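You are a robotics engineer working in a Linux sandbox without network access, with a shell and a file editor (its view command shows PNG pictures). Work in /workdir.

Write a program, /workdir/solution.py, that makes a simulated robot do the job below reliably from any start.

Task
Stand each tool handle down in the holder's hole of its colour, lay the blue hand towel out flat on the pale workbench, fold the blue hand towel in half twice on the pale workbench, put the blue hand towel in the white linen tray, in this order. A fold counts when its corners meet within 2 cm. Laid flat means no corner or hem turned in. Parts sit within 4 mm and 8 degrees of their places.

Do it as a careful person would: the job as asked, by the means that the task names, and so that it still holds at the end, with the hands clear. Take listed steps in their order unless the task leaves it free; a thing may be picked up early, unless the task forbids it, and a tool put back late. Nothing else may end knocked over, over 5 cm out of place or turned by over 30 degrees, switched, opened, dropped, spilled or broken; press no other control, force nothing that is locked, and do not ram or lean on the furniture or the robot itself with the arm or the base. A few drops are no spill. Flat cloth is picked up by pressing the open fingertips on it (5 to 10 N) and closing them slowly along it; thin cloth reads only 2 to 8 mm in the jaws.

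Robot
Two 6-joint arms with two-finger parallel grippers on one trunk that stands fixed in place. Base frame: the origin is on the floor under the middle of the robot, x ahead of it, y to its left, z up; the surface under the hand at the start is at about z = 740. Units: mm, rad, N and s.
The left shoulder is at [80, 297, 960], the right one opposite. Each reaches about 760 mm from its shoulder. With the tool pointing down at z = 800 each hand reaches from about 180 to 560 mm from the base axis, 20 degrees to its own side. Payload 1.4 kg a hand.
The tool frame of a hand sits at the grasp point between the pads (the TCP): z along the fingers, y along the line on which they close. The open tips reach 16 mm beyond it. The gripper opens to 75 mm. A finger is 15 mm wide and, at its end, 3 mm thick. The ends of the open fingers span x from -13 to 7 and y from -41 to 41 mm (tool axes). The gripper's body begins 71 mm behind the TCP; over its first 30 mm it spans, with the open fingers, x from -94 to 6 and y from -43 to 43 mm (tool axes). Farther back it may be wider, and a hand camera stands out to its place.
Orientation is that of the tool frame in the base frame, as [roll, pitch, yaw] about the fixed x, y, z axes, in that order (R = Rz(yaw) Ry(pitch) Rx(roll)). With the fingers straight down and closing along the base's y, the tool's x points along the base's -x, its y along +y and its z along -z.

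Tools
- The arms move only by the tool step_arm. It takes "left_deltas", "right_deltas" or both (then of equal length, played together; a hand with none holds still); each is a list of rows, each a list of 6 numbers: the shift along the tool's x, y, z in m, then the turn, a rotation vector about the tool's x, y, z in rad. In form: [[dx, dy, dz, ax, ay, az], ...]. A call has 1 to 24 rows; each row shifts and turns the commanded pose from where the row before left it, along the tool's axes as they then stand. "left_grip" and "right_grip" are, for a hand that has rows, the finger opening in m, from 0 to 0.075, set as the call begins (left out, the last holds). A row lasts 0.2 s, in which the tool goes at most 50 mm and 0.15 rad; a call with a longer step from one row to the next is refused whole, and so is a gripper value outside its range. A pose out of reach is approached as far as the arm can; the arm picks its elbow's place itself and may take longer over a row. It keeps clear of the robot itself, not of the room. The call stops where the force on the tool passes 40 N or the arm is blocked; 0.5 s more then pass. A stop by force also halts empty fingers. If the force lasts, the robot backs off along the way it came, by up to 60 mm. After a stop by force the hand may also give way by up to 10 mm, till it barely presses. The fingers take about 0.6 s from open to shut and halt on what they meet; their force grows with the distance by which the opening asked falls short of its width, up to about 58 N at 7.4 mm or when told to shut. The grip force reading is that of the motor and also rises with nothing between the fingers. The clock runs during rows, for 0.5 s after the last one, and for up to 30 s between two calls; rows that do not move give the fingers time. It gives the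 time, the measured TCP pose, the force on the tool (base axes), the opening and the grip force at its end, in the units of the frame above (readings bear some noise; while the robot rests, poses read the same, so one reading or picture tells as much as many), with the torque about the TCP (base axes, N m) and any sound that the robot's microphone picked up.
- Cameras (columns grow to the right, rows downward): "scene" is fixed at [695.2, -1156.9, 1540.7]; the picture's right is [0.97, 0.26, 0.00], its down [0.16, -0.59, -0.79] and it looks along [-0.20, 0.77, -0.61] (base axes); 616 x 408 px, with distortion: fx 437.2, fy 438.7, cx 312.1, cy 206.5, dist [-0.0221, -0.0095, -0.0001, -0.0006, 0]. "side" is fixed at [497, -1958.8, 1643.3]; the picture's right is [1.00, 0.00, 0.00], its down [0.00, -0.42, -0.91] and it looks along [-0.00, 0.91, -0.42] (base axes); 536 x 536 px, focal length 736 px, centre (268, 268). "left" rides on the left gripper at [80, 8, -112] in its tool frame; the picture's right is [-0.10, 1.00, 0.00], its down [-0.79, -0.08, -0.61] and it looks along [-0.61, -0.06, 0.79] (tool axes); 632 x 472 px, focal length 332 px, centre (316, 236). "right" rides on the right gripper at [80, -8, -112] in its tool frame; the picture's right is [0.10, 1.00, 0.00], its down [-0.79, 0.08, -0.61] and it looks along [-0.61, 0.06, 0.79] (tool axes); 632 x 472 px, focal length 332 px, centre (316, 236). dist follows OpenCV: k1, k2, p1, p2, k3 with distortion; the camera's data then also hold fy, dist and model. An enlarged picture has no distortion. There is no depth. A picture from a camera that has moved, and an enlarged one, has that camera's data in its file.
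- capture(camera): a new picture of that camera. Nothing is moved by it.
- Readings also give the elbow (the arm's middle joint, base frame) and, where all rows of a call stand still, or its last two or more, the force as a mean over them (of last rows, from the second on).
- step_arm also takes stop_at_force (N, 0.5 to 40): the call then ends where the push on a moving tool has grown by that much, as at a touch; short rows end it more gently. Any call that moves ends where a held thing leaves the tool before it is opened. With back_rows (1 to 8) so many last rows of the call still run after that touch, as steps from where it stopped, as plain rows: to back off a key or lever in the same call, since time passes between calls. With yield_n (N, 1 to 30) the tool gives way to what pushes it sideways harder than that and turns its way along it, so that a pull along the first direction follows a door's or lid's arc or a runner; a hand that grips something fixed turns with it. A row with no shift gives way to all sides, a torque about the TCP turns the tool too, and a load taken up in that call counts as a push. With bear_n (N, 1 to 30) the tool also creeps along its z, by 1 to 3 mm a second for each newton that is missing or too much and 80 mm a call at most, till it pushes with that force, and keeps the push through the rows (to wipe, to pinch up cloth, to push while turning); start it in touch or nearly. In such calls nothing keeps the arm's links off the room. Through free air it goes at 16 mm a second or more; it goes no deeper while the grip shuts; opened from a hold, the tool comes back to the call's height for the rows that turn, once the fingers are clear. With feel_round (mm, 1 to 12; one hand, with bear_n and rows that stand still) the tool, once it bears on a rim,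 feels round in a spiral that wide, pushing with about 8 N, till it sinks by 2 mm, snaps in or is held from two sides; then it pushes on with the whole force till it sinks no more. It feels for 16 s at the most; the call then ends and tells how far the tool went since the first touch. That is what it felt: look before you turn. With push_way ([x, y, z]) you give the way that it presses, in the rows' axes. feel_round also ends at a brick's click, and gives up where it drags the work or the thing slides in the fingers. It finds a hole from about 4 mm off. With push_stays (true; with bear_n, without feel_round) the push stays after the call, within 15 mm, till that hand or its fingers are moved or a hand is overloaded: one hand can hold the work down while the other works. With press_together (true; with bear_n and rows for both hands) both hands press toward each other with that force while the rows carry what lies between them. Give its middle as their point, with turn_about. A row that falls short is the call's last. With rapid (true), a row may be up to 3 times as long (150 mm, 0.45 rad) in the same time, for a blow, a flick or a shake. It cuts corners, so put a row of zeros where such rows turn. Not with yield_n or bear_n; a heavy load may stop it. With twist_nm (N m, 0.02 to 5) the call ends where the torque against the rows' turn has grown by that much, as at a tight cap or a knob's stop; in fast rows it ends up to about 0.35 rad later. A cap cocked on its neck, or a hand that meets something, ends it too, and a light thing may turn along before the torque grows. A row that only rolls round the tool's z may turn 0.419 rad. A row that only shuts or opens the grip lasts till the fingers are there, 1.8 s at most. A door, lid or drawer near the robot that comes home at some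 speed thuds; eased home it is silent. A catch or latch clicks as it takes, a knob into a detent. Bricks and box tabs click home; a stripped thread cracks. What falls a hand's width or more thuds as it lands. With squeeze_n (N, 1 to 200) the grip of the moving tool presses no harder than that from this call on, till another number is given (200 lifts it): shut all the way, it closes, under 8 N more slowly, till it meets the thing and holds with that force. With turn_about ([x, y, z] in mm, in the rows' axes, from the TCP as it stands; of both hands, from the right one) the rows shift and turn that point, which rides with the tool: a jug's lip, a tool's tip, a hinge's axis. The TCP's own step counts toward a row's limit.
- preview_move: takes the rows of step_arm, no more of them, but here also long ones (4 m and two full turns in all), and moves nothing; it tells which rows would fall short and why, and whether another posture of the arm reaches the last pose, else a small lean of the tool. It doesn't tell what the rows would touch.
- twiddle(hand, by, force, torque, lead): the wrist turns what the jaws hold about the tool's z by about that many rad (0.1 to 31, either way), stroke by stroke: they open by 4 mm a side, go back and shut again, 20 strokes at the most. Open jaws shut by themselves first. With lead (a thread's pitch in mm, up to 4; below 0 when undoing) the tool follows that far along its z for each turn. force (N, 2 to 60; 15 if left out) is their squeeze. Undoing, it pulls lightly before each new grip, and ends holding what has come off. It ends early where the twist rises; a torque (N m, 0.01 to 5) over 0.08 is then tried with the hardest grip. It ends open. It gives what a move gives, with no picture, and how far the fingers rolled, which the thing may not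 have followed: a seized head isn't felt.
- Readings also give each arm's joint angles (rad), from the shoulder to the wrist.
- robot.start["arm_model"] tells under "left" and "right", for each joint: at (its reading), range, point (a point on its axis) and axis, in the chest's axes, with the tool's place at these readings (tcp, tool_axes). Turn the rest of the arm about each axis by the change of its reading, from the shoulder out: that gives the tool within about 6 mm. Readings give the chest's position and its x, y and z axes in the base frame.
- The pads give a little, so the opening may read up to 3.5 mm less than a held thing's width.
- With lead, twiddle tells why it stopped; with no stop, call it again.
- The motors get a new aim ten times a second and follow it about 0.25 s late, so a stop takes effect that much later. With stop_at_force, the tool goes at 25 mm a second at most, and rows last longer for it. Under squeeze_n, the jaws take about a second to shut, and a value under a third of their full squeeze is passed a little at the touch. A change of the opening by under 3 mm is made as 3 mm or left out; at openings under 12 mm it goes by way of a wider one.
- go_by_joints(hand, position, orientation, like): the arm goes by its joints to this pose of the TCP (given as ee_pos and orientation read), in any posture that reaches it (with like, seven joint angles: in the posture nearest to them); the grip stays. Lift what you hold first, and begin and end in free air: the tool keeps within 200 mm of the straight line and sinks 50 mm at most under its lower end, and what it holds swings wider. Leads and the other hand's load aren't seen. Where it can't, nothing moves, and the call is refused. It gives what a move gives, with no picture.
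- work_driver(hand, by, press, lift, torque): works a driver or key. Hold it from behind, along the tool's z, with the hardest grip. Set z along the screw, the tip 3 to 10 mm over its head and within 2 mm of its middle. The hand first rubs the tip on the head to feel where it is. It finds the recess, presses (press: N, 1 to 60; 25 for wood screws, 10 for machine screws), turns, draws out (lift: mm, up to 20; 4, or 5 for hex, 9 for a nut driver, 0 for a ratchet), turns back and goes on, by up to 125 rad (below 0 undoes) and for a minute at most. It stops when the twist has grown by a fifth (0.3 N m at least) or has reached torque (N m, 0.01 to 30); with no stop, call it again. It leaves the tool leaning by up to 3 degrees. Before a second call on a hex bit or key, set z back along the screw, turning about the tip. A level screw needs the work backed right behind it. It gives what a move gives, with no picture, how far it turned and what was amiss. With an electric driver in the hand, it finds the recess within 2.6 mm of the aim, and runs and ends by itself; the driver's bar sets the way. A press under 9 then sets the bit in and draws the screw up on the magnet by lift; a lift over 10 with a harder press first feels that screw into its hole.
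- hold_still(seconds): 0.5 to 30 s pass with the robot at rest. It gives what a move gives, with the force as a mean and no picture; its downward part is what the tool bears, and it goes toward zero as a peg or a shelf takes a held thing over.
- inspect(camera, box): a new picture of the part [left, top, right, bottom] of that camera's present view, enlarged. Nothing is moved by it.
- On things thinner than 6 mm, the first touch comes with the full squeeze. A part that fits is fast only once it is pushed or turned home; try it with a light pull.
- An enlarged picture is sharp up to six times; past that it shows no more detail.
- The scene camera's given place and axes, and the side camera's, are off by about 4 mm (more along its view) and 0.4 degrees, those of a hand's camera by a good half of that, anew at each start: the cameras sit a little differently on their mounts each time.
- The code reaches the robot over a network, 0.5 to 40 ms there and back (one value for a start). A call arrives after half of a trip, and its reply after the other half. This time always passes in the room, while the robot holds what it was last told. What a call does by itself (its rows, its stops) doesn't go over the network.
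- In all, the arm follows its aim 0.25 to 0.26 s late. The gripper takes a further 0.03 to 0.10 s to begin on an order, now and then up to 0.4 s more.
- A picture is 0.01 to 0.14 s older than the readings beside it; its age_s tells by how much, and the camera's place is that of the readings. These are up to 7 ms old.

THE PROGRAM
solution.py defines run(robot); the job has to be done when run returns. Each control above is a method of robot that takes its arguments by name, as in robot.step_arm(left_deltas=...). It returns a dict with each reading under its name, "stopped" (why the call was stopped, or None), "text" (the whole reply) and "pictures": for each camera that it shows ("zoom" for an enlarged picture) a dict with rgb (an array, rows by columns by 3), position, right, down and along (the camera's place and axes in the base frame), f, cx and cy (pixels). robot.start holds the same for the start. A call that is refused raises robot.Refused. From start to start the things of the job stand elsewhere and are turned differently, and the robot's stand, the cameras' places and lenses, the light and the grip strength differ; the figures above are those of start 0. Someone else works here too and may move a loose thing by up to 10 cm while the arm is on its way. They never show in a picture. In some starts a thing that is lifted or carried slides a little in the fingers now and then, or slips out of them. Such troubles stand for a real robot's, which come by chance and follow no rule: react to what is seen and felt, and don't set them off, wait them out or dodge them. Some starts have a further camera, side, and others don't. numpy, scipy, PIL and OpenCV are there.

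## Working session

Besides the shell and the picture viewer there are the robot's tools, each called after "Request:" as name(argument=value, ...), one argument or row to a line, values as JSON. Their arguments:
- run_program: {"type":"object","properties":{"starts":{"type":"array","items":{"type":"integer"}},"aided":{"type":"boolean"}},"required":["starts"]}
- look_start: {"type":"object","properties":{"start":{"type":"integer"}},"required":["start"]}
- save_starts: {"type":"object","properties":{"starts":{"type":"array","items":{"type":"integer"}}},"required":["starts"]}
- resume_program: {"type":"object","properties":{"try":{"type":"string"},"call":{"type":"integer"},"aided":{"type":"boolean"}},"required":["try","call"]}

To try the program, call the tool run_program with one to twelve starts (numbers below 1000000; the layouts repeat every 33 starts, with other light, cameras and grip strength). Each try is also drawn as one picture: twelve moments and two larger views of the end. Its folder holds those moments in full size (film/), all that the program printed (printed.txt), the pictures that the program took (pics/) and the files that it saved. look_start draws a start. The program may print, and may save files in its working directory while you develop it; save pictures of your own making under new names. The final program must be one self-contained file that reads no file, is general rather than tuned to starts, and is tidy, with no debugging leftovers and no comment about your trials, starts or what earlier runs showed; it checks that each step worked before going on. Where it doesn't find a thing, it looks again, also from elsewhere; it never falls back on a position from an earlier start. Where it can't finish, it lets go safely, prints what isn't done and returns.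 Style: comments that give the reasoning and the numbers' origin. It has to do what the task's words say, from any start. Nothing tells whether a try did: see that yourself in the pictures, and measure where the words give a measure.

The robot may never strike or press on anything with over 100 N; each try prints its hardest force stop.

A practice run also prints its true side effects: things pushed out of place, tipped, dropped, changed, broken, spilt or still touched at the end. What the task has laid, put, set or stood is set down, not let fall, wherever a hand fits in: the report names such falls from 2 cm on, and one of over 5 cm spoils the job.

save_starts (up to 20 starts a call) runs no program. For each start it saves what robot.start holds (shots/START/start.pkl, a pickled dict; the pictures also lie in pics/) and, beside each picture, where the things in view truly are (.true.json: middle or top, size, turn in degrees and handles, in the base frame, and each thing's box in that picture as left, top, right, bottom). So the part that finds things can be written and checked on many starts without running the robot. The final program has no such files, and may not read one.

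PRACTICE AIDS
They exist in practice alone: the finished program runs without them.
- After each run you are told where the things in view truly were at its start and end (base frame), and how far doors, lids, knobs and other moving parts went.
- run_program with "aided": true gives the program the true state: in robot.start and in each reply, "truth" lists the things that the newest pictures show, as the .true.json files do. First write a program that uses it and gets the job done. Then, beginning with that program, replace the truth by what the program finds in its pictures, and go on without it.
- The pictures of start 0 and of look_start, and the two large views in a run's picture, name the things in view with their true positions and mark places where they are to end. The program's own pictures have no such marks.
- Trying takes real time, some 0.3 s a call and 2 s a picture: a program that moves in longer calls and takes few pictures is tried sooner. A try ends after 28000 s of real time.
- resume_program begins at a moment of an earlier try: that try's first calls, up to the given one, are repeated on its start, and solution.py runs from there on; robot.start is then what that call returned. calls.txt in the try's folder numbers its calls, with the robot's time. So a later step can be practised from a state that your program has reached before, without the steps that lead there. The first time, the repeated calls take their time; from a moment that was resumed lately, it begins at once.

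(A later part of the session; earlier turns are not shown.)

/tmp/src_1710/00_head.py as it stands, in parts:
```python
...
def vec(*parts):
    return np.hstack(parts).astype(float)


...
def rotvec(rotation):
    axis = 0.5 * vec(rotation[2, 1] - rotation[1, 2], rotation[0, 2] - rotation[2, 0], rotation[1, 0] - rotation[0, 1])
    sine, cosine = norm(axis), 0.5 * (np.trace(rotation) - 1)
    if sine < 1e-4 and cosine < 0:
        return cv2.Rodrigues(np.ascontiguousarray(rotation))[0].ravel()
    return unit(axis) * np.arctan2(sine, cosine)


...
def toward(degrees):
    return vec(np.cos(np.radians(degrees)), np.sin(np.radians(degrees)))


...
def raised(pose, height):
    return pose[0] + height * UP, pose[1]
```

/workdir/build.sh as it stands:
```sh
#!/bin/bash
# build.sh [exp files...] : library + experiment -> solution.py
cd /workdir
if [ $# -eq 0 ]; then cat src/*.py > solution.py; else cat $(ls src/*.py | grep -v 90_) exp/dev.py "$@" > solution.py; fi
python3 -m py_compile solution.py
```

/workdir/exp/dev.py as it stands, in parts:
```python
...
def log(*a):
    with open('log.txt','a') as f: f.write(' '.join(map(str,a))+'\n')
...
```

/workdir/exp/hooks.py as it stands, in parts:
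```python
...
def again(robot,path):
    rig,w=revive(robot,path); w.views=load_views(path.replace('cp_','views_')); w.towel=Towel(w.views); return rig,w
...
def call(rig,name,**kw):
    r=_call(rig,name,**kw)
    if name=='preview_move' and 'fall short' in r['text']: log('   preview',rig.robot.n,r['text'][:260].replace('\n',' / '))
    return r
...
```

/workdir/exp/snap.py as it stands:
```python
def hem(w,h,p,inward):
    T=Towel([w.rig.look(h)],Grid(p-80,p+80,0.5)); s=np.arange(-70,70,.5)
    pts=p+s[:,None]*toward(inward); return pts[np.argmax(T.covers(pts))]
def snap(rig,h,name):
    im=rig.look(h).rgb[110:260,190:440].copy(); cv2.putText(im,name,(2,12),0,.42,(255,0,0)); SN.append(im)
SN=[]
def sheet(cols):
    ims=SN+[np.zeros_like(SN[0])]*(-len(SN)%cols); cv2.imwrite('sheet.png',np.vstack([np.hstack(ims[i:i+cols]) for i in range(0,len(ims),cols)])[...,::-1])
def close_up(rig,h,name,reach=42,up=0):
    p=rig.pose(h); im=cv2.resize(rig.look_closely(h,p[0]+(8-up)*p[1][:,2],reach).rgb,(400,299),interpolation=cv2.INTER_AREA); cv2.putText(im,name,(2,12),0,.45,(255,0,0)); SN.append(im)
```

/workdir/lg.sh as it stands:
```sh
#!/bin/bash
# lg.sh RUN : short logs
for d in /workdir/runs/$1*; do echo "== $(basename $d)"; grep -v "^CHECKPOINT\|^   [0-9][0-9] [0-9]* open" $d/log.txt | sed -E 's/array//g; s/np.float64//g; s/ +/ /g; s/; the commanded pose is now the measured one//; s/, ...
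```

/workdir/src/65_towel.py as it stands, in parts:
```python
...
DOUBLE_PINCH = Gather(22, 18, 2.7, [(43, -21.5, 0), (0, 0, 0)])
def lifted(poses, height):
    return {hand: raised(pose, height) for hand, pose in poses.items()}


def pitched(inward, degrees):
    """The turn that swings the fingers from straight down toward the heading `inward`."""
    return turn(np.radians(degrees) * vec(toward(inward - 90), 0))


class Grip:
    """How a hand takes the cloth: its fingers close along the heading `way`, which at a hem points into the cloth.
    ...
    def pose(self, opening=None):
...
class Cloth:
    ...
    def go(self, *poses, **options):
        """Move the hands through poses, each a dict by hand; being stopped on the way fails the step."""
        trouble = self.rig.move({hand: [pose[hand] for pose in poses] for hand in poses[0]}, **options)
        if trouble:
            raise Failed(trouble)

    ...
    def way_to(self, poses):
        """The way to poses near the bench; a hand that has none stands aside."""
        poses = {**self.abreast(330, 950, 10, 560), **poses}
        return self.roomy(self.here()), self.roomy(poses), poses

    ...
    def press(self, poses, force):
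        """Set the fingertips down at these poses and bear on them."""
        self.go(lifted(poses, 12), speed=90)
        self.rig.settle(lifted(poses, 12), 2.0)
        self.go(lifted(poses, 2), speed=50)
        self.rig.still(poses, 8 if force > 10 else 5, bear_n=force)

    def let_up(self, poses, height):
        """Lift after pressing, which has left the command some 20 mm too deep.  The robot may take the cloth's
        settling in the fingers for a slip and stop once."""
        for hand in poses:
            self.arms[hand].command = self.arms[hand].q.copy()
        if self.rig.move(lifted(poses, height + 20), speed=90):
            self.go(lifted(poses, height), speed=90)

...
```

```bash
cd /workdir; ./lg.sh 132 170 | grep -v " taken \|^ *tray\| preview \|out of reach\|left the tool\|fingers.*/\|open 0.3[3-7] top [78]\| tray \[.*open 0.2. top 76"
```

```text
== 132_start633
edge 189.0 limit 186.03102281934719 tray (([ 443.5, -530.2]), -5.1173095703125)
 take [(([349., 101.]), -41, -90.0, 8), (([ 247., -139.]), -11, 90.0, 8)]
 held [2.9, 2.0]
 95 [[692, 132], [694, -160], [228, -165], [227, 130]] open 0.98 top 754.0 pairs 465 466 spread 551
 115 [[692, 132], [694, -160], [228, -165], [227, 130]] open 0.98 top 754.0 pairs 465 466 spread 551
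 take [(([458., 115.]), 0, -90.0, 8), (([ 464., -147.]), 0, 90.0, 8)]
 held [2.0, 2.3]
 147 laid [-9 -3 0] [-7 -4 0] pitch [-10, 10] elbow [1.83, 0.58] F [2, 7]
 159 [[230, -75], [480, -233], [479, -241], [228, -84]] open 0.51 top 756.0 pairs 9 8 spread 299
 aim left along -1.7 inward 8.0
 take [(([468., 15.]), -32, -90.0, 8)]
 fingers 29.3@8 23.5@9 18.0@10 12.2@9 1.7@10
 held [1.7]
 aim right along -0.3 inward 1.5
 take [(([ 373., -148.]), -32, 90.0, 18)]
 fingers 37.1@23 29.3@22 24.1@23 17.4@24 12.2@22 3.5@24
 held [3.5]
 hang x [-11 -10 -9 -5] z [15 14 20 42]
 211 laid [-12 -1 -1] [-5 -6 0] [-28 -12 0] pitch [53, 50] elbow [2.41, 2.76] F [2, 3]
 223 [[514, -145], [509, -151], [487, -157], [502, -146]] open 0.27 top 764.0 pairs 12 23 spread 30
 take [(([ 452., -156.]), 89, 270.0, 8)]
 fingers 59.4@15 53.1@16 45.8@14 40.3@15 33.3@16 28.4@16 21.8@14 16.8@17 11.0@14 8.1@14
 held [7.8]
 263 held along [-18. -15. -20. -11.] across [48. 62. 55. 37.] z [-10. 1. -4. -11.] spread 28
 266 hang along [ -7. -9. -13. -2.] across [52. 65. 60. 39.] z [-21. -13. -11. -14.] spread 27
 271 laid along [-23. -21. -22. -13.] across [48. 62. 57. 36.] z [-26. -19. -14. -18.] spread 27
PRINT left over []
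== 132_start644
edge 175.5 limit 187.04344262940396 tray (([ 392.3, -443.1]), -18.434951782226562)
 take [(([324., 101.]), -31, -90.0, 8), (([ 262., -153.]), 2, 90.0, 8)]
 held [1.9, 2.2]
 98 [[704, 128], [707, -163], [243, -172], [239, 125]] open 1.0 top 755.0 pairs 465 464 spread 550
 116 [[704, 128], [707, -163], [235, -172], [230, 124]] open 1.0 top 747.0 pairs 474 472 spread 557
 take [(([458., 111.]), 1, -90.0, 8), (([ 466., -151.]), 1, 90.0, 8)]
 held [2.7, 2.5]
 146 laid [-6 1 0] [-5 -3 0] pitch [-10, 10] elbow [1.75, 0.76] F [2, 7]
 158 [[241, -76], [490, -231], [490, -237], [237, -81]] open 0.51 top 755.0 pairs 6 6 spread 297
 aim left along 0.0 inward 11.5
 take [(([470., 18.]), -31, -90.0, 8)]
 fingers 30.1@9 24.4@8 17.8@9 12.2@10 4.3@10
 held [1.6]
 aim right along -2.1 inward 6.5
 take [(([ 377., -140.]), -31, 90.0, 18)]
 fingers 35.9@23 30.1@24 24.6@24 17.8@24 13.7@24 4.6@25
 held [2.7]
 hang x [-2 -1 12 29] z [21 18 21 26]
 213 laid [-14 -3 0] [1 1 2] [-6 -1 4] pitch [54, 50] elbow [2.33, 2.77] F [3, 3]
 225 [[528, -139], [529, -137], [521, -139], [514, -142]] open 0.26 top 764.0 pairs 14 8 spread 16
 take [(([ 461., -144.]), 93, 270.0, 8)]
 fingers 59.4@15 51.1@16 45.8@1 40.6@14 33.9@15 28.3@17 23.2@17 16.6@13 14.2@15 8.2@16
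 held [7.2]
 264 held along [-16. -12. -14. -13.] across [50. 67. 67. 61.] z [-19. -10. -4. -2.] spread 23
 267 hang along [-12. -15. -22. -19.] across [34. 52. 51. 46.] z [-56. -38. -34. -32.] spread 30
 272 laid along [-15. -9. -14. -12.] across [31. 52. 52. 45.] z [-38. -18. -12. -14.] spread 33
 279 tray [[290, -473], [288, -472], [288, -461], [290, -456]] open 0.24 top 771.0 pairs 17 11 spread 17
PRINT left over []
== 132_start653
edge 232.5 limit 133.82818794387663 tray (([ 414.4, -511.7]), -1.3219757080078125)
 take [(([392., 42.]), -22, -90.0, 8), (([ 289., -180.]), -12, 90.0, 8)]
 held [2.2, 2.2]
 104 [[719, 69], [717, -221], [255, -221], [256, 76]] open 0.97 top 757.0 pairs 463 462 spread 548
 127 [[719, 69], [717, -221], [243, -219], [244, 74]] open 0.99 top 750.0 pairs 475 474 spread 557
 take [(([478., 57.]), -1, -90.0, 8), (([ 480., -207.]), -1, 90.0, 8)]
 held [2.2, 2.2]
 156 laid [-9 0 0] [-7 -4 2] pitch [-9, 12] elbow [1.74, 0.74] F [1, 8]
 169 [[255, -82], [504, -238], [503, -246], [250, -90]] open 0.51 top 758.0 pairs 9 8 spread 297
 aim left along -0.6 inward 5.0
 take [(([488., 9.]), -32, -90.0, 8)]
 fingers 31.1@8 25.2@8 18.8@9 12.9@9 2.0@11
 held [2.0]
 aim right along -0.9 inward 2.0
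 take [(([ 393., -154.]), -32, 90.0, 18)]
 fingers 37.0@22 30.2@24 25.2@23 18.8@24 13.2@24 4.2@24
 held [3.6]
 hang x [-5 -4 8 22] z [23 24 25 28]
 225 laid [-13 -4 0] [-1 0 2] [-4 -1 7] pitch [53, 50] elbow [2.18, 2.87] F [2, 4]
 238 [[522, -200], [522, -200], [519, -201], [510, -204]] open 0.26 top 761.0 pairs 13 6 spread 13
 take [(([ 458., -203.]), 90, 270.0, 8)]
 fingers 59.1@15 51.8@16 47.3@1 40.9@15 34.7@16 28.8@16 23.0@17 17.1@17 9.8@17 6.2@16
 held [34.4]
PRINT EXC RuntimeError('out of time') [('main', 2010), ('run', 1732), ('stow', 1690), ('lift_stack', 1673), ('take', 1936), ('close_up', 1919), ('look_closely', 470), ('c
== 132_start655
edge 178.5 limit 237.57536319288795 tray (([ 426., -433.]), 0.0)
 take [(([326., 154.]), -35, -90.0, 8), (([248., -94.]), -3, 90.0, 8)]
 ! 62 ['stops so far: 1, the hardest at 40 N', 'stopped in row 1 (right hand): the force on the tool passed its limit at 40 N (the readings are from after the stop)']
 held [37.0, 37.0]
PRINT the towel: stopped in row 1 (right hand): the force on the tool passed its limit at 40 N (the readings are from after the stop)
 take [(([326., 153.]), -37, -90.0, 8), (([249., -94.]), -2, 90.0, 8)]
 held [2.2, 2.5]
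 119 [[702, 174], [702, -116], [236, -120], [235, 175]] open 1.0 top 754.0 pairs 467 466 spread 551
 139 [[702, 174], [702, -116], [229, -120], [230, 175]] open 1.0 top 748.0 pairs 472 473 spread 557
 take [(([458., 161.]), 0, -90.0, 8), (([ 462., -103.]), 0, 90.0, 8)]
 held [2.8, 1.5]
 170 laid [-6 1 0] [-7 -1 0] pitch [-10, 17] elbow [1.96, 0.67] F [3, 3]
 182 [[238, -27], [487, -184], [484, -190], [234, -31]] open 0.5 top 756.0 pairs 6 7 spread 296
 aim left along -0.1 inward 9.0
 take [(([469., 65.]), -33, -90.0, 8)]
 fingers 29.2@9 23.2@10 17.8@10 11.5@9 2.5@10
 held [2.2]
 aim right along -1.7 inward 2.0
 take [(([370., -95.]), -33, 90.0, 18)]
 fingers 36.5@22 29.2@23 25.5@24 19.0@23 13.0@22 3.5@24
 held [3.5]
 hang x [-20 -11 1 4] z [26 26 24 47]
 235 laid [-14 -2 1] [ 2 -1 2] [-19 -11 1] pitch [54, 51] elbow [2.57, 2.56] F [2, 2]
 247 [[525, -102], [527, -103], [506, -112], [512, -104]] open 0.28 top 763.0 pairs 13 23 spread 23
 take [(([ 457., -109.]), 86, 270.0, 8)]
 fingers 59.8@15 53.5@16 45.5@13 39.5@15 33.5@14 27.5@15 23.0@1 16.8@13 13.5@15 9.0@15
 held [8.8]
 288 held along [-15. -18. -17. -15.] across [58. 71. 72. 51.] z [-13. -7. -5. -12.] spread 22
 291 hang along [8. 5. 1. 1.] across [50. 61. 61. 40.] z [-32. -31. -28. -19.] spread 25
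 296 laid along [-11. -13. -13. -10.] across [47. 58. 56. 37.] z [-35. -35. -32. -21.] spread 25
PRINT EXC RuntimeError('out of time') [('main', 2010), ('run', 1717), ('survey', 1929), ('survey', 1328), ('look', 459), ('call4', 2000)]
== 132_start662
edge 172.5 limit 134.91060179854088 tray (([ 416.6, -438.7]), -5.194427490234375)
 take [(([296., 41.]), -17, -90.0, 8), (([ 243., -214.]), 0, 90.0, 8)]
 held [2.2, 2.2]
 104 [[717, 57], [707, -234], [240, -221], [250, 76]] open 0.99 top 753.0 pairs 467 467 spread 552
 128 [[717, 57], [707, -234], [233, -220], [242, 77]] open 1.0 top 746.0 pairs 475 474 spread 559
 take [(([465., 51.]), -2, -82.0, 8), (([ 461., -214.]), -2, 90.0, 8)]
 fingers 29.1@8 23.7@9 18.9@9 11.5@11 2.9@10
 held [2.9, 2.6]
 179 laid [ 5 11 0] [-8 8 0] pitch [-11, 10] elbow [1.8, 0.67] F [1, 8]
 192 [[242, -82], [490, -241], [479, -243], [236, -71]] open 0.51 top 756.0 pairs 13 11 spread 306
 aim left along -0.4 inward 3.0
 take [(([471., 13.]), -34, -90.0, 8)]
 fingers 29.4@7 23.7@9 19.2@9 12.8@9 6.7@10
 held [5.1]
 aim right along -1.5 inward 6.0
 take [(([ 369., -143.]), -34, 90.0, 18)]
 fingers 34.9@22 29.8@24 23.4@24 19.2@3 12.8@23 5.4@24
 fingers 37.1@22 31.0@23 24.3@24 17.6@24 12.8@24 3.5@24
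 held [3.2]
 hang x [13 13 -1 18] z [35 54 1 37]
 289 laid [9 4 7] [69 30 -3] [26 6 8] pitch [54, 50] elbow [2.16, 2.89] F [2, 4]
 302 [[484, -220], [554, -190], [511, -214, 752], [494, -217, 750]] open 0.29 top 767.0 pairs 13 50 spread 76
 take [(([ 465., -220.]), 86, 270.0, 8)]
 held [64.6]
PRINT EXC RuntimeError('out of time') [('main', 2010), ('run', 1732), ('stow', 1690), ('lift_stack', 1673), ('take', 1936), ('close_up', 1919), ('look_closely', 470), ('c
```

```bash
cd /workdir; cat > exp/t86.py <<'E'
def sweep(w,grip,steps,name):
    rig=w.rig; h='right'; P={h:grip.pose()}; arm=w.arms[h]
    def pitch(R): 
        y=R[:,1]*np.sign(R[:2,1]@toward(grip.way)); return np.degrees(np.arcsin(y[2]))
    w.go(lifted(P,40),grips={h:grip.span}); a=pitch(rig.pose(h)[1]); w.press(P,grip.gather.push)
    log(name,'nominal %.2f free %.2f pressed %.2f'%(pitch(P[h][1]),a,pitch(rig.pose(h)[1])),'lean',np.degrees(np.arcsin(rig.pose(h)[1][:2,2]@toward(grip.way+grip.yaw))).round(1),'moved',rig.pose(h)[0]-P[h][0])
    R=P[h][1]; total=0; out=[]
    for d in steps:
        R2=pitched(grip.way,d)@R; total+=d
        r=rig.call('step_arm',bear_n=grip.gather.push,right_deltas=[list(vec(0,0,0,rotvec(R.T@R2)))],turn_about=[0,0,16]); R=R2
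        p,Q=rig.pose(h); out.append('%.1f:%.2f/z%.2f/m%.2f'%(total,pitch(Q),(p+16*Q[:,2])[2]-740,vec(r['right_moment'])[:2]@toward(grip.way-90)))
    log('  ',*out); w.let_up(P,25)
def main(robot):
    rig,w=again(robot,'127_start496/cp_06')
    g=Grip(vec(355,-185),-32,DOUBLE_PINCH,90,18)
    w.go(*w.way_to({'right':raised(g.pose(),60)}))
    sweep(w,g,[-.75]*8+[.75]*10,'double')
E
./build.sh exp/snap.py exp/hooks.py exp/t86.py; grep -v "^CHECK" runs/132_start655/log.txt | tail -n 6 | cut -c1-200; grep "preview" runs/132_start662/log.txt | cut -c1-230 | head -8
```

```text
    288 held along [-15. -18. -17. -15.] across [58. 71. 72. 51.] z [-13.  -7.  -5. -12.] spread 22
    291 hang along [8. 5. 1. 1.] across [50. 61. 61. 40.] z [-32. -31. -28. -19.] spread 25
    296 laid along [-11. -13. -13. -10.] across [47. 58. 56. 37.] z [-35. -35. -32. -21.] spread 25
  tray [ 674. -743.] 0
   303 tray [[331, -509, 745], [326, -505, 745], [325, -487, 745], [330, -496, 745]] open 0.27 top 769.0 pairs 13 18 spread 23
PRINT EXC RuntimeError('out of time') [('main', 2010), ('run', 1717), ('survey', 1929), ('survey', 1328), ('look', 459), ('call4', 2000)]
```

Request:
resume_program(
  try="127_start496",
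  call=227,
  aided=true,
)

```text
start 496: the program ran to its end; ended at 326 s after 24 calls; force stops 0; side effects: none; picture: runs/133_start496/film.png
truly, at the start (base frame, mm): clay tool holder middle [512.0, 290.0, 771.0], turned -90.0 degrees; red round brush middle [252.0, 295.0, 767.0], turned 135.0 degrees; blue flat brush middle [297.0, 296.0, 767.0], turned 135.0 degrees; green loop tool middle [342.0, 293.0, 767.0], turned 134.0 degrees; yellow ball tool middle [387.0, 295.0, 767.0], turned 139.0 degrees; black paddle tool middle [432.0, 294.0, 767.0], turned 137.0 degrees; blue hand towel middle [371.0, -108.0, 757.0], its own corners [[438.0, -85.0, 741.0], [466.0, -171.0, 789.0], [339.0, -223.0, 741.0], [176.0, -31.0, 734.0]], 35% lying open; pale workbench top [532.0, -100.0, 740.0], turned -90.0 degrees; kit tray top [396.0, -505.0, 744.0], turned -87.0 degrees; tool rest middle [342.0, 324.0, 757.0], turned -90.0 degrees; tool board middle [387.0, 290.0, 744.0], turned -90.0 degrees
truly, at the end (base frame, mm): clay tool holder middle [512.0, 290.0, 771.0], turned -90.0 degrees; red round brush middle [252.0, 295.0, 767.0], turned 135.0 degrees; blue flat brush middle [297.0, 296.0, 767.0], turned 135.0 degrees; green loop tool middle [342.0, 293.0, 767.0], turned 134.0 degrees; yellow ball tool middle [387.0, 295.0, 767.0], turned 139.0 degrees; black paddle tool middle [432.0, 294.0, 767.0], turned 137.0 degrees; blue hand towel middle [449.0, -33.0, 744.0], its own corners [[517.0, -147.0, 741.0], [518.0, -146.0, 743.0], [516.0, -147.0, 744.0], [510.0, -150.0, 741.0]], 27% lying open; pale workbench top [532.0, -100.0, 740.0], turned -90.0 degrees; kit tray top [396.0, -505.0, 744.0], turned -87.0 degrees; tool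 rest middle [342.0, 324.0, 757.0], turned -90.0 degrees; tool board middle [387.0, 290.0, 744.0], turned -90.0 degrees; white linen tray middle [396.0, -505.0, 755.0], turned -87.0 degrees; folded teal t-shirt middle [643.0, -401.0, 540.0], turned -89.0 degrees; folded teal t-shirt middle [640.0, -398.0, 519.0], turned -91.0 degrees; shirt board middle [641.0, -400.0, 504.0], turned -90.0 degrees
```

```bash
cd /workdir; cat runs/133*/log.txt; cat runs/133*/printed.txt
```

```text
double nominal -0.00 free -0.12 pressed -0.45 lean 17.2 moved [-1.5  1.9 -0.8]
   -0.8:-0.74/z3.14/m0.47 -1.5:-1.37/z3.08/m0.50 -2.2:-2.06/z3.42/m0.49 -3.0:-2.67/z3.67/m0.55 -3.8:-3.38/z3.90/m0.54 -4.5:-4.32/z3.94/m0.50 -5.2:-5.31/z4.40/m0.47 -6.0:-6.12/z4.66/m0.54 -5.2:-6.12/z5.15/m0.47 -4.5:-6.06/z5.04/m0.42 -3.8:-5.18/z4.49/m0.37 -3.0:-4.79/z4.38/m0.41 -2.2:-3.92/z4.02/m0.41 -1.5:-2.99/z3.66/m0.43 -0.8:-2.35/z3.44/m0.40 0.0:-1.25/z3.06/m0.39 0.8:-0.58/z2.91/m0.41 1.5:0.10/z2.74/m-0.30
```

```bash
cd /workdir && wc -l src/*.py && cat src/65_towel.py
```

```text
   94 src/00_head.py
  157 src/10_arm.py
   92 src/20_view.py
  128 src/30_rig.py
  144 src/40_calib.py
   44 src/45_room.py
  119 src/50_tool_sight.py
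  289 src/55_tools.py
  145 src/60_towel_sight.py
  248 src/65_towel.py
  282 src/70_towelwork.py
   16 src/90_run.py
 1758 total


# ---------------------------------------------------------------- handling cloth

# Where the left hand goes to look at the towel: x, offset from the middle of the free strip, z, yaw, lean.
# The right hand goes to the mirrored places.
TOWEL_LOOKOUTS = [(320, 190, 965, -80, -10), (290, 140, 990, -8, 0), (480, 140, 1000, -15, 27)]
SIDE = {"left": 1.0, "right": -1.0}
INSET = 16.0        # from a corner to the middle of the fingers, whose ends are 15 mm wide
# A way to gather a pleat: the push on the fingertips, the hand's best lean, the least that a good hold reads, and the
# stages of closing: the opening, how far the first finger is past the aim, and the pitch.  Empty fingers read up to
# 0.4 mm, a pleat of one layer about 2, of two layers 3 to 5 and of four layers 6 to 12.
Gather = collections.namedtuple("Gather", "push lean least stages")
# A scoop takes up a hem with a pleat only 15 mm high, which falls open again; a higher one topples and tucks the
# hem in.  One finger starts on the bench beside the hem, the other on the cloth, and they meet half way.
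SCOOP = Gather(8, 8, 1.1, [(37, -4, 2.5), (0, 14.5, 3.5)])
# The folded towel is 4 mm thick.  The pitch makes up for that, so the first finger pushes all four hems while the
# second holds them down 58 mm farther in.  That much cloth rises in one arch even where the hems lie staggered.
STACK = Gather(15, 8, 5.5, [(65, -6, 3.6), (46, 13, 5), (30, 28, 7.5), (16, 41, 11), (0, 56, 11)])
# In a pinch both fingers are on the cloth.  A second layer buckles with the first only under a firm push on the
# fingertips' outer corners, and needs a higher pleat to reach between the pads.
PINCH = Gather(8, 8, 1.1, [(37, -18.5, 0), (0, 0, 0)])
DOUBLE_PINCH = Gather(22, 18, 2.7, [(43, -21.5, 0), (0, 0, 0)])


def lifted(poses, height):
    return {hand: raised(pose, height) for hand, pose in poses.items()}


def pitched(inward, degrees):
    """The turn that swings the fingers from straight down toward the heading `inward`."""
    return turn(np.radians(degrees) * vec(toward(inward - 90), 0))


class Grip:
    """How a hand takes the cloth: its fingers close along the heading `way`, which at a hem points into the cloth.
    Its yaw is counted from that heading."""

    def __init__(self, place, way, gather, yaw, lean):
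        self.place, self.way, self.gather, self.yaw, self.lean = place, way, gather, yaw, lean
        self.span, self.stages = gather.stages[0][0], np.array(gather.stages[::-1]).T

    def pose(self, opening=None):
        opening = self.span if opening is None else opening
        past, pitch = (np.interp(opening, self.stages[0], column) for column in self.stages[1:])
        rotation = pitched(self.way, pitch) @ facing(self.way + self.yaw, self.lean)
        across = rotation[:, 1] * np.sign(rotation[:2, 1] @ toward(self.way))
        tip = vec(self.place + past * toward(self.way), (BENCH if pitch else CLOTH) + 7 * abs(np.sin(np.radians(self.lean))))
        return tip - TIP * rotation[:, 2] + across * opening / 2, rotation


class Cloth:
    """What the hands can do with cloth on the free strip of bench between the tool board and the tray."""

    def __init__(self, rig, views, things):
        self.rig, self.arms = rig, rig.arms
        self.things = things                        # what the hands have to keep clear of, the holder first
        self.limit = things[0].middle[1] - 105      # the board reaches this far from the holder's middle
        self.edge = bench_edge(views, self.limit - 20)
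        self.tray = find_tray(views)
        self.y = self.limit - 60 - TOWEL[1] / 2     # the middle of the strip
        self.towel, self.views, self.near = None, [], {}        # from the last survey, and from over the grips

    # ---- moving

    def go(self, *poses, **options):
        """Move the hands through poses, each a dict by hand; being stopped on the way fails the step."""
        trouble = self.rig.move({hand: [pose[hand] for pose in poses] for hand in poses[0]}, **options)
        if trouble:
            raise Failed(trouble)

    def abreast(self, x, z, lean, width, yaw=0.0):
        """Both hands side by side over the strip, turned in by `yaw`."""
        return {hand: arm.eased((vec(x, self.y + SIDE[hand] * width / 2, z), facing(-SIDE[hand] * yaw, lean)))
                for hand, arm in self.arms.items()}

    def clear(self, poses, opening=50):
        """Whether the hands reach these poses and touch neither each other nor anything on the bench."""
        boxes = self.things + [BEAM] + ([self.tray] if self.tray else [])
        return (all(clear_of(boxes, pose, opening, 8) and self.arms[hand].reaches(pose) for hand, pose in poses.items())
                and (len(poses) == 1 or apart(poses, opening) > 27))

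    def roomy(self, poses):
        """Poses above these, high enough to clear the standing tools.  The right hand makes room for both to turn."""
        most = {"left": np.inf, "right": poses["left"][0][1] - 310}
        return {hand: self.arms[hand].eased((np.clip(point, (285, -np.inf, 935), (540, most[hand], 1050)), rotation))
                for hand, (point, rotation) in poses.items()}

    def here(self):
        return {hand: self.rig.pose(hand) for hand in HANDS}

    def way_to(self, poses):
        """The way to poses near the bench; a hand that has none stands aside."""
        poses = {**self.abreast(330, 950, 10, 560), **poses}
        return self.roomy(self.here()), self.roomy(poses), poses

    def allowed(self, poses):
        """Whether the robot would take the hands there, with 8 mm to spare toward its own body."""
        return self.rig.allows(*self.way_to({hand: (point - (8, 0, 0), rotation) for hand, (point, rotation) in poses.items()}))

    def hover(self, poses, opening=75):
        """Go to poses over the towel, and see that nobody has moved it meanwhile: no wood shows where it lay."""
        self.go(*self.way_to(poses), grips=dict.fromkeys(HANDS, opening))
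        self.near = {hand: self.rig.look(hand) for hand in poses}
        for view in self.near.values():
            if (view.plan_mask(TABLE, CLOTH, shrunk(woody(view.rgb), 2)) & shrunk(self.towel.mask, 14)).sum() > 500:
                raise Failed("the towel has been moved")

    # ---- looking

    def survey(self):
        self.views = []
        self.go(self.roomy(self.here()), grips=dict.fromkeys(HANDS, 75))
        for x, aside, z, yaw, lean in TOWEL_LOOKOUTS:
            self.go(self.abreast(x, z, lean, 2 * aside, -yaw))
            self.views += [self.rig.look(hand) for hand in HANDS]
        self.tray = find_tray(self.views) or self.tray
        self.towel = Towel(self.views)

    # ---- taking hold

    def press(self, poses, force):
        """Set the fingertips down at these poses and bear on them."""
        self.go(lifted(poses, 12), speed=90)
        self.rig.settle(lifted(poses, 12), 2.0)
        self.go(lifted(poses, 2), speed=50)
        self.rig.still(poses, 8 if force > 10 else 5, bear_n=force)

    def let_up(self, poses, height):
        """Lift after pressing, which has left the command some 20 mm too deep.  The robot may take the cloth's
        settling in the fingers for a slip and stop once."""
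        for hand in poses:
            self.arms[hand].command = self.arms[hand].q.copy()
        if self.rig.move(lifted(poses, height + 20), speed=90):
            self.go(lifted(poses, height), speed=90)

    def slide(self, hand, start, end):
        """Draw the cloth over the bench under one hand's fingertips: it slides more easily on wood than on them."""
        for lean, swerve in itertools.product((-12, -24, 0, 12, 24), (30, 60, 0, -30)):
            rotation = facing(heading(start - self.arms[hand].points[0][:2]) + swerve * SIDE[hand], lean)
            first, last = ({hand: (vec(place, CLOTH + 3) - TIP * rotation[:, 2], rotation)} for place in (start, end))
            if all(self.clear(poses, 16) for poses in (first, last, lifted(first, 50), lifted(last, 50))) and self.allowed(first):
                break
        else:
            raise Failed("the fingers can't get at the towel to draw it")
        self.hover(lifted(first, 50), 16)
        self.press(first, 4)
        rows = int(norm(end - start) / 16) + 1
        self.rig.follow({hand: [between(first[hand], last[hand], (k + 1) / rows) for k in range(rows)]}, pressing=True, bear_n=4)
        self.let_up({hand: self.rig.pose(hand)}, 30)

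    def plan_grips(self, spots, swerves=(0, 8, -8, 16, -16), leans=(8, 4, 0, 13, 18, 24, -4, -8, -16, -24)):
        """The most natural grips that the robot can make, or None.  `spots` gives each hand's place, way and gather.
        The hands face each other, leaning apart to make room."""
        options = {hand: [] for hand in spots}
        for hand, swerve, lean in itertools.product(spots, swerves, leans):
            grip = Grip(*spots[hand], swerve - 90 * SIDE[hand], lean)
            if self.clear({hand: grip.pose()}) and self.clear({hand: raised(grip.pose(), 40)}, 75):
                # The harder a hand presses, the more its lean matters.
                options[hand].append((abs(swerve - swerves[0]) / 6 + grip.gather.push * ((lean - grip.gather.lean) / 40) ** 2, grip))
        previews = 0
        for choice in sorted(itertools.product(*options.values()), key=lambda choice: sum(cost for cost, _ in choice)):
            grips = {hand: grip for hand, (_, grip) in zip(spots, choice)}
            poses = {hand: grip.pose() for hand, grip in grips.items()}
            if previews < 10 and (len(poses) == 1 or apart(poses, 50) > 36 + 2 * previews):
                previews += 1
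                if self.allowed(poses):
                    return grips
        return None

    def above(self, grips, height):
        return {hand: self.arms[hand].tilted(raised(grip.pose(), height)) for hand, grip in grips.items()}

    def work_fingers(self, grips, openings):
        """Press the fingertips on the cloth and take them through these openings.  Hand and fingers move by turns:
        the robot may take the cloth's buckling for a slip and let up, and then has to bear on it again."""
        def bear_again(reply):
            if reply["stopped"]:
                self.rig.still(grips, 6, bear_n=push)

        stages = [{hand: grip.pose(opening) for hand, grip in grips.items()} for opening in openings]
        push = next(iter(grips.values())).gather.push
        self.press(stages[0], push)
        for (before, after), opening in zip(itertools.pairwise(stages), openings[1:]):
            rows = {}
            for hand, (point, rotation) in before.items():
                # The fingers drag the hand about as they close; most of that is taken back at each stage.
                shift = after[hand][0] - point + 0.6 * vec((point - self.rig.pose(hand)[0])[:2], 0)
                rows[f"{hand}_deltas"] = [list(vec(rotation.T @ shift / 1000, rotvec(rotation.T @ after[hand][1])))]
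            bear_again(self.rig.call("step_arm", bear_n=push, **rows))
            bear_again(self.rig.still(grips, 2, grips=dict.fromkeys(grips, opening), bear_n=push))
        self.let_up(stages[-1], 10)

    def take(self, grips):
        """Gather the pleats, all in the same way, with the hands over their places, and lift them a little.
        The fingers close by 6 mm at a time: in longer jerks a lower layer is left behind."""
        span = next(iter(grips.values())).span
        closing = [*range(span, 10, -6), 0]
        for _ in range(3):
            self.go(self.above(grips, 40), grips=dict.fromkeys(grips, span))
            self.work_fingers(grips, closing)
            grips = {hand: grip for hand, grip in grips.items() if self.arms[hand].opening < grip.gather.least}
            if not grips:
                return
            if set(grips) <= set(self.holding()):       # only some of the layers: smooth them out again
                self.work_fingers(grips, closing[::-1])
            for grip in grips.values():     # a little farther in, the fingers meet other threads
                grip.place = grip.place + 4 * toward(grip.way + grip.yaw)
        raise Failed("the fingers keep missing the cloth, or a layer of it")

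    def holding(self):
        return [hand for hand in HANDS if PINCH.least < self.arms[hand].opening < 16]

    def carry(self, *poses, **options):
        """Move with the cloth in the fingers.  A stop with the cloth still held is no reason to give up: with an
        arm stretched out, its friction alone can read as a push."""
        for _ in range(3):
            trouble = self.rig.move({hand: [pose[hand] for pose in poses] for hand in poses[0]}, **options)
            if set(poses[0]) - set(self.holding()):
                raise Failed("the towel has slipped out of the fingers")
            if not trouble:
                return
            poses = poses[np.argmin([norm(pose["right"][0] - self.rig.pose("right")[0]) for pose in poses]):]
        raise Failed(trouble)

    def fling(self, poses):
        """Move briskly with the cloth in both hands, a pose to a row."""
        trouble = self.rig.follow({hand: [pose[hand] for pose in poses] for hand in HANDS}, rapid=True)
        if trouble or len(self.holding()) < 2:
            raise Failed(trouble or "the towel has slipped out of the fingers")

    def release(self, hands, opening=50):
        """Open the fingers, draw them back off the cloth, and rise."""
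        self.rig.still(hands, 4, grips=dict.fromkeys(hands, opening))
        back = {hand: (point - 30 * rotation[:, 2], rotation) for hand in hands for point, rotation in [self.rig.pose(hand)]}
        self.go(back, {hand: self.arms[hand].tilted(raised(pose, 35)) for hand, pose in back.items()}, speed=80)

    def holds(self, hand, place, z, way, pitch, lean):
        """The pose of a hand that holds cloth which trails toward `way`, as near as its wrist and reach allow."""
        arm = self.arms[hand]
        radial = heading(place - arm.points[0][:2])
        yaw = radial + np.clip(wrap(way - 90 * SIDE[hand] - radial), -104, 104)       # the wrist rolls by 118 degrees
        return arm.tilted((vec(place, z), pitched(way, pitch) @ facing(yaw, lean)))

    def pair(self, middle, z, way, pitch, width, leans=(8, 8)):
        """Both hands, facing each other along an edge of the cloth that runs across the heading `way`."""
        return {hand: self.holds(hand, middle + SIDE[hand] * width / 2 * toward(way + 90), z, way, pitch, lean)
                for hand, lean in zip(HANDS, leans)}
```

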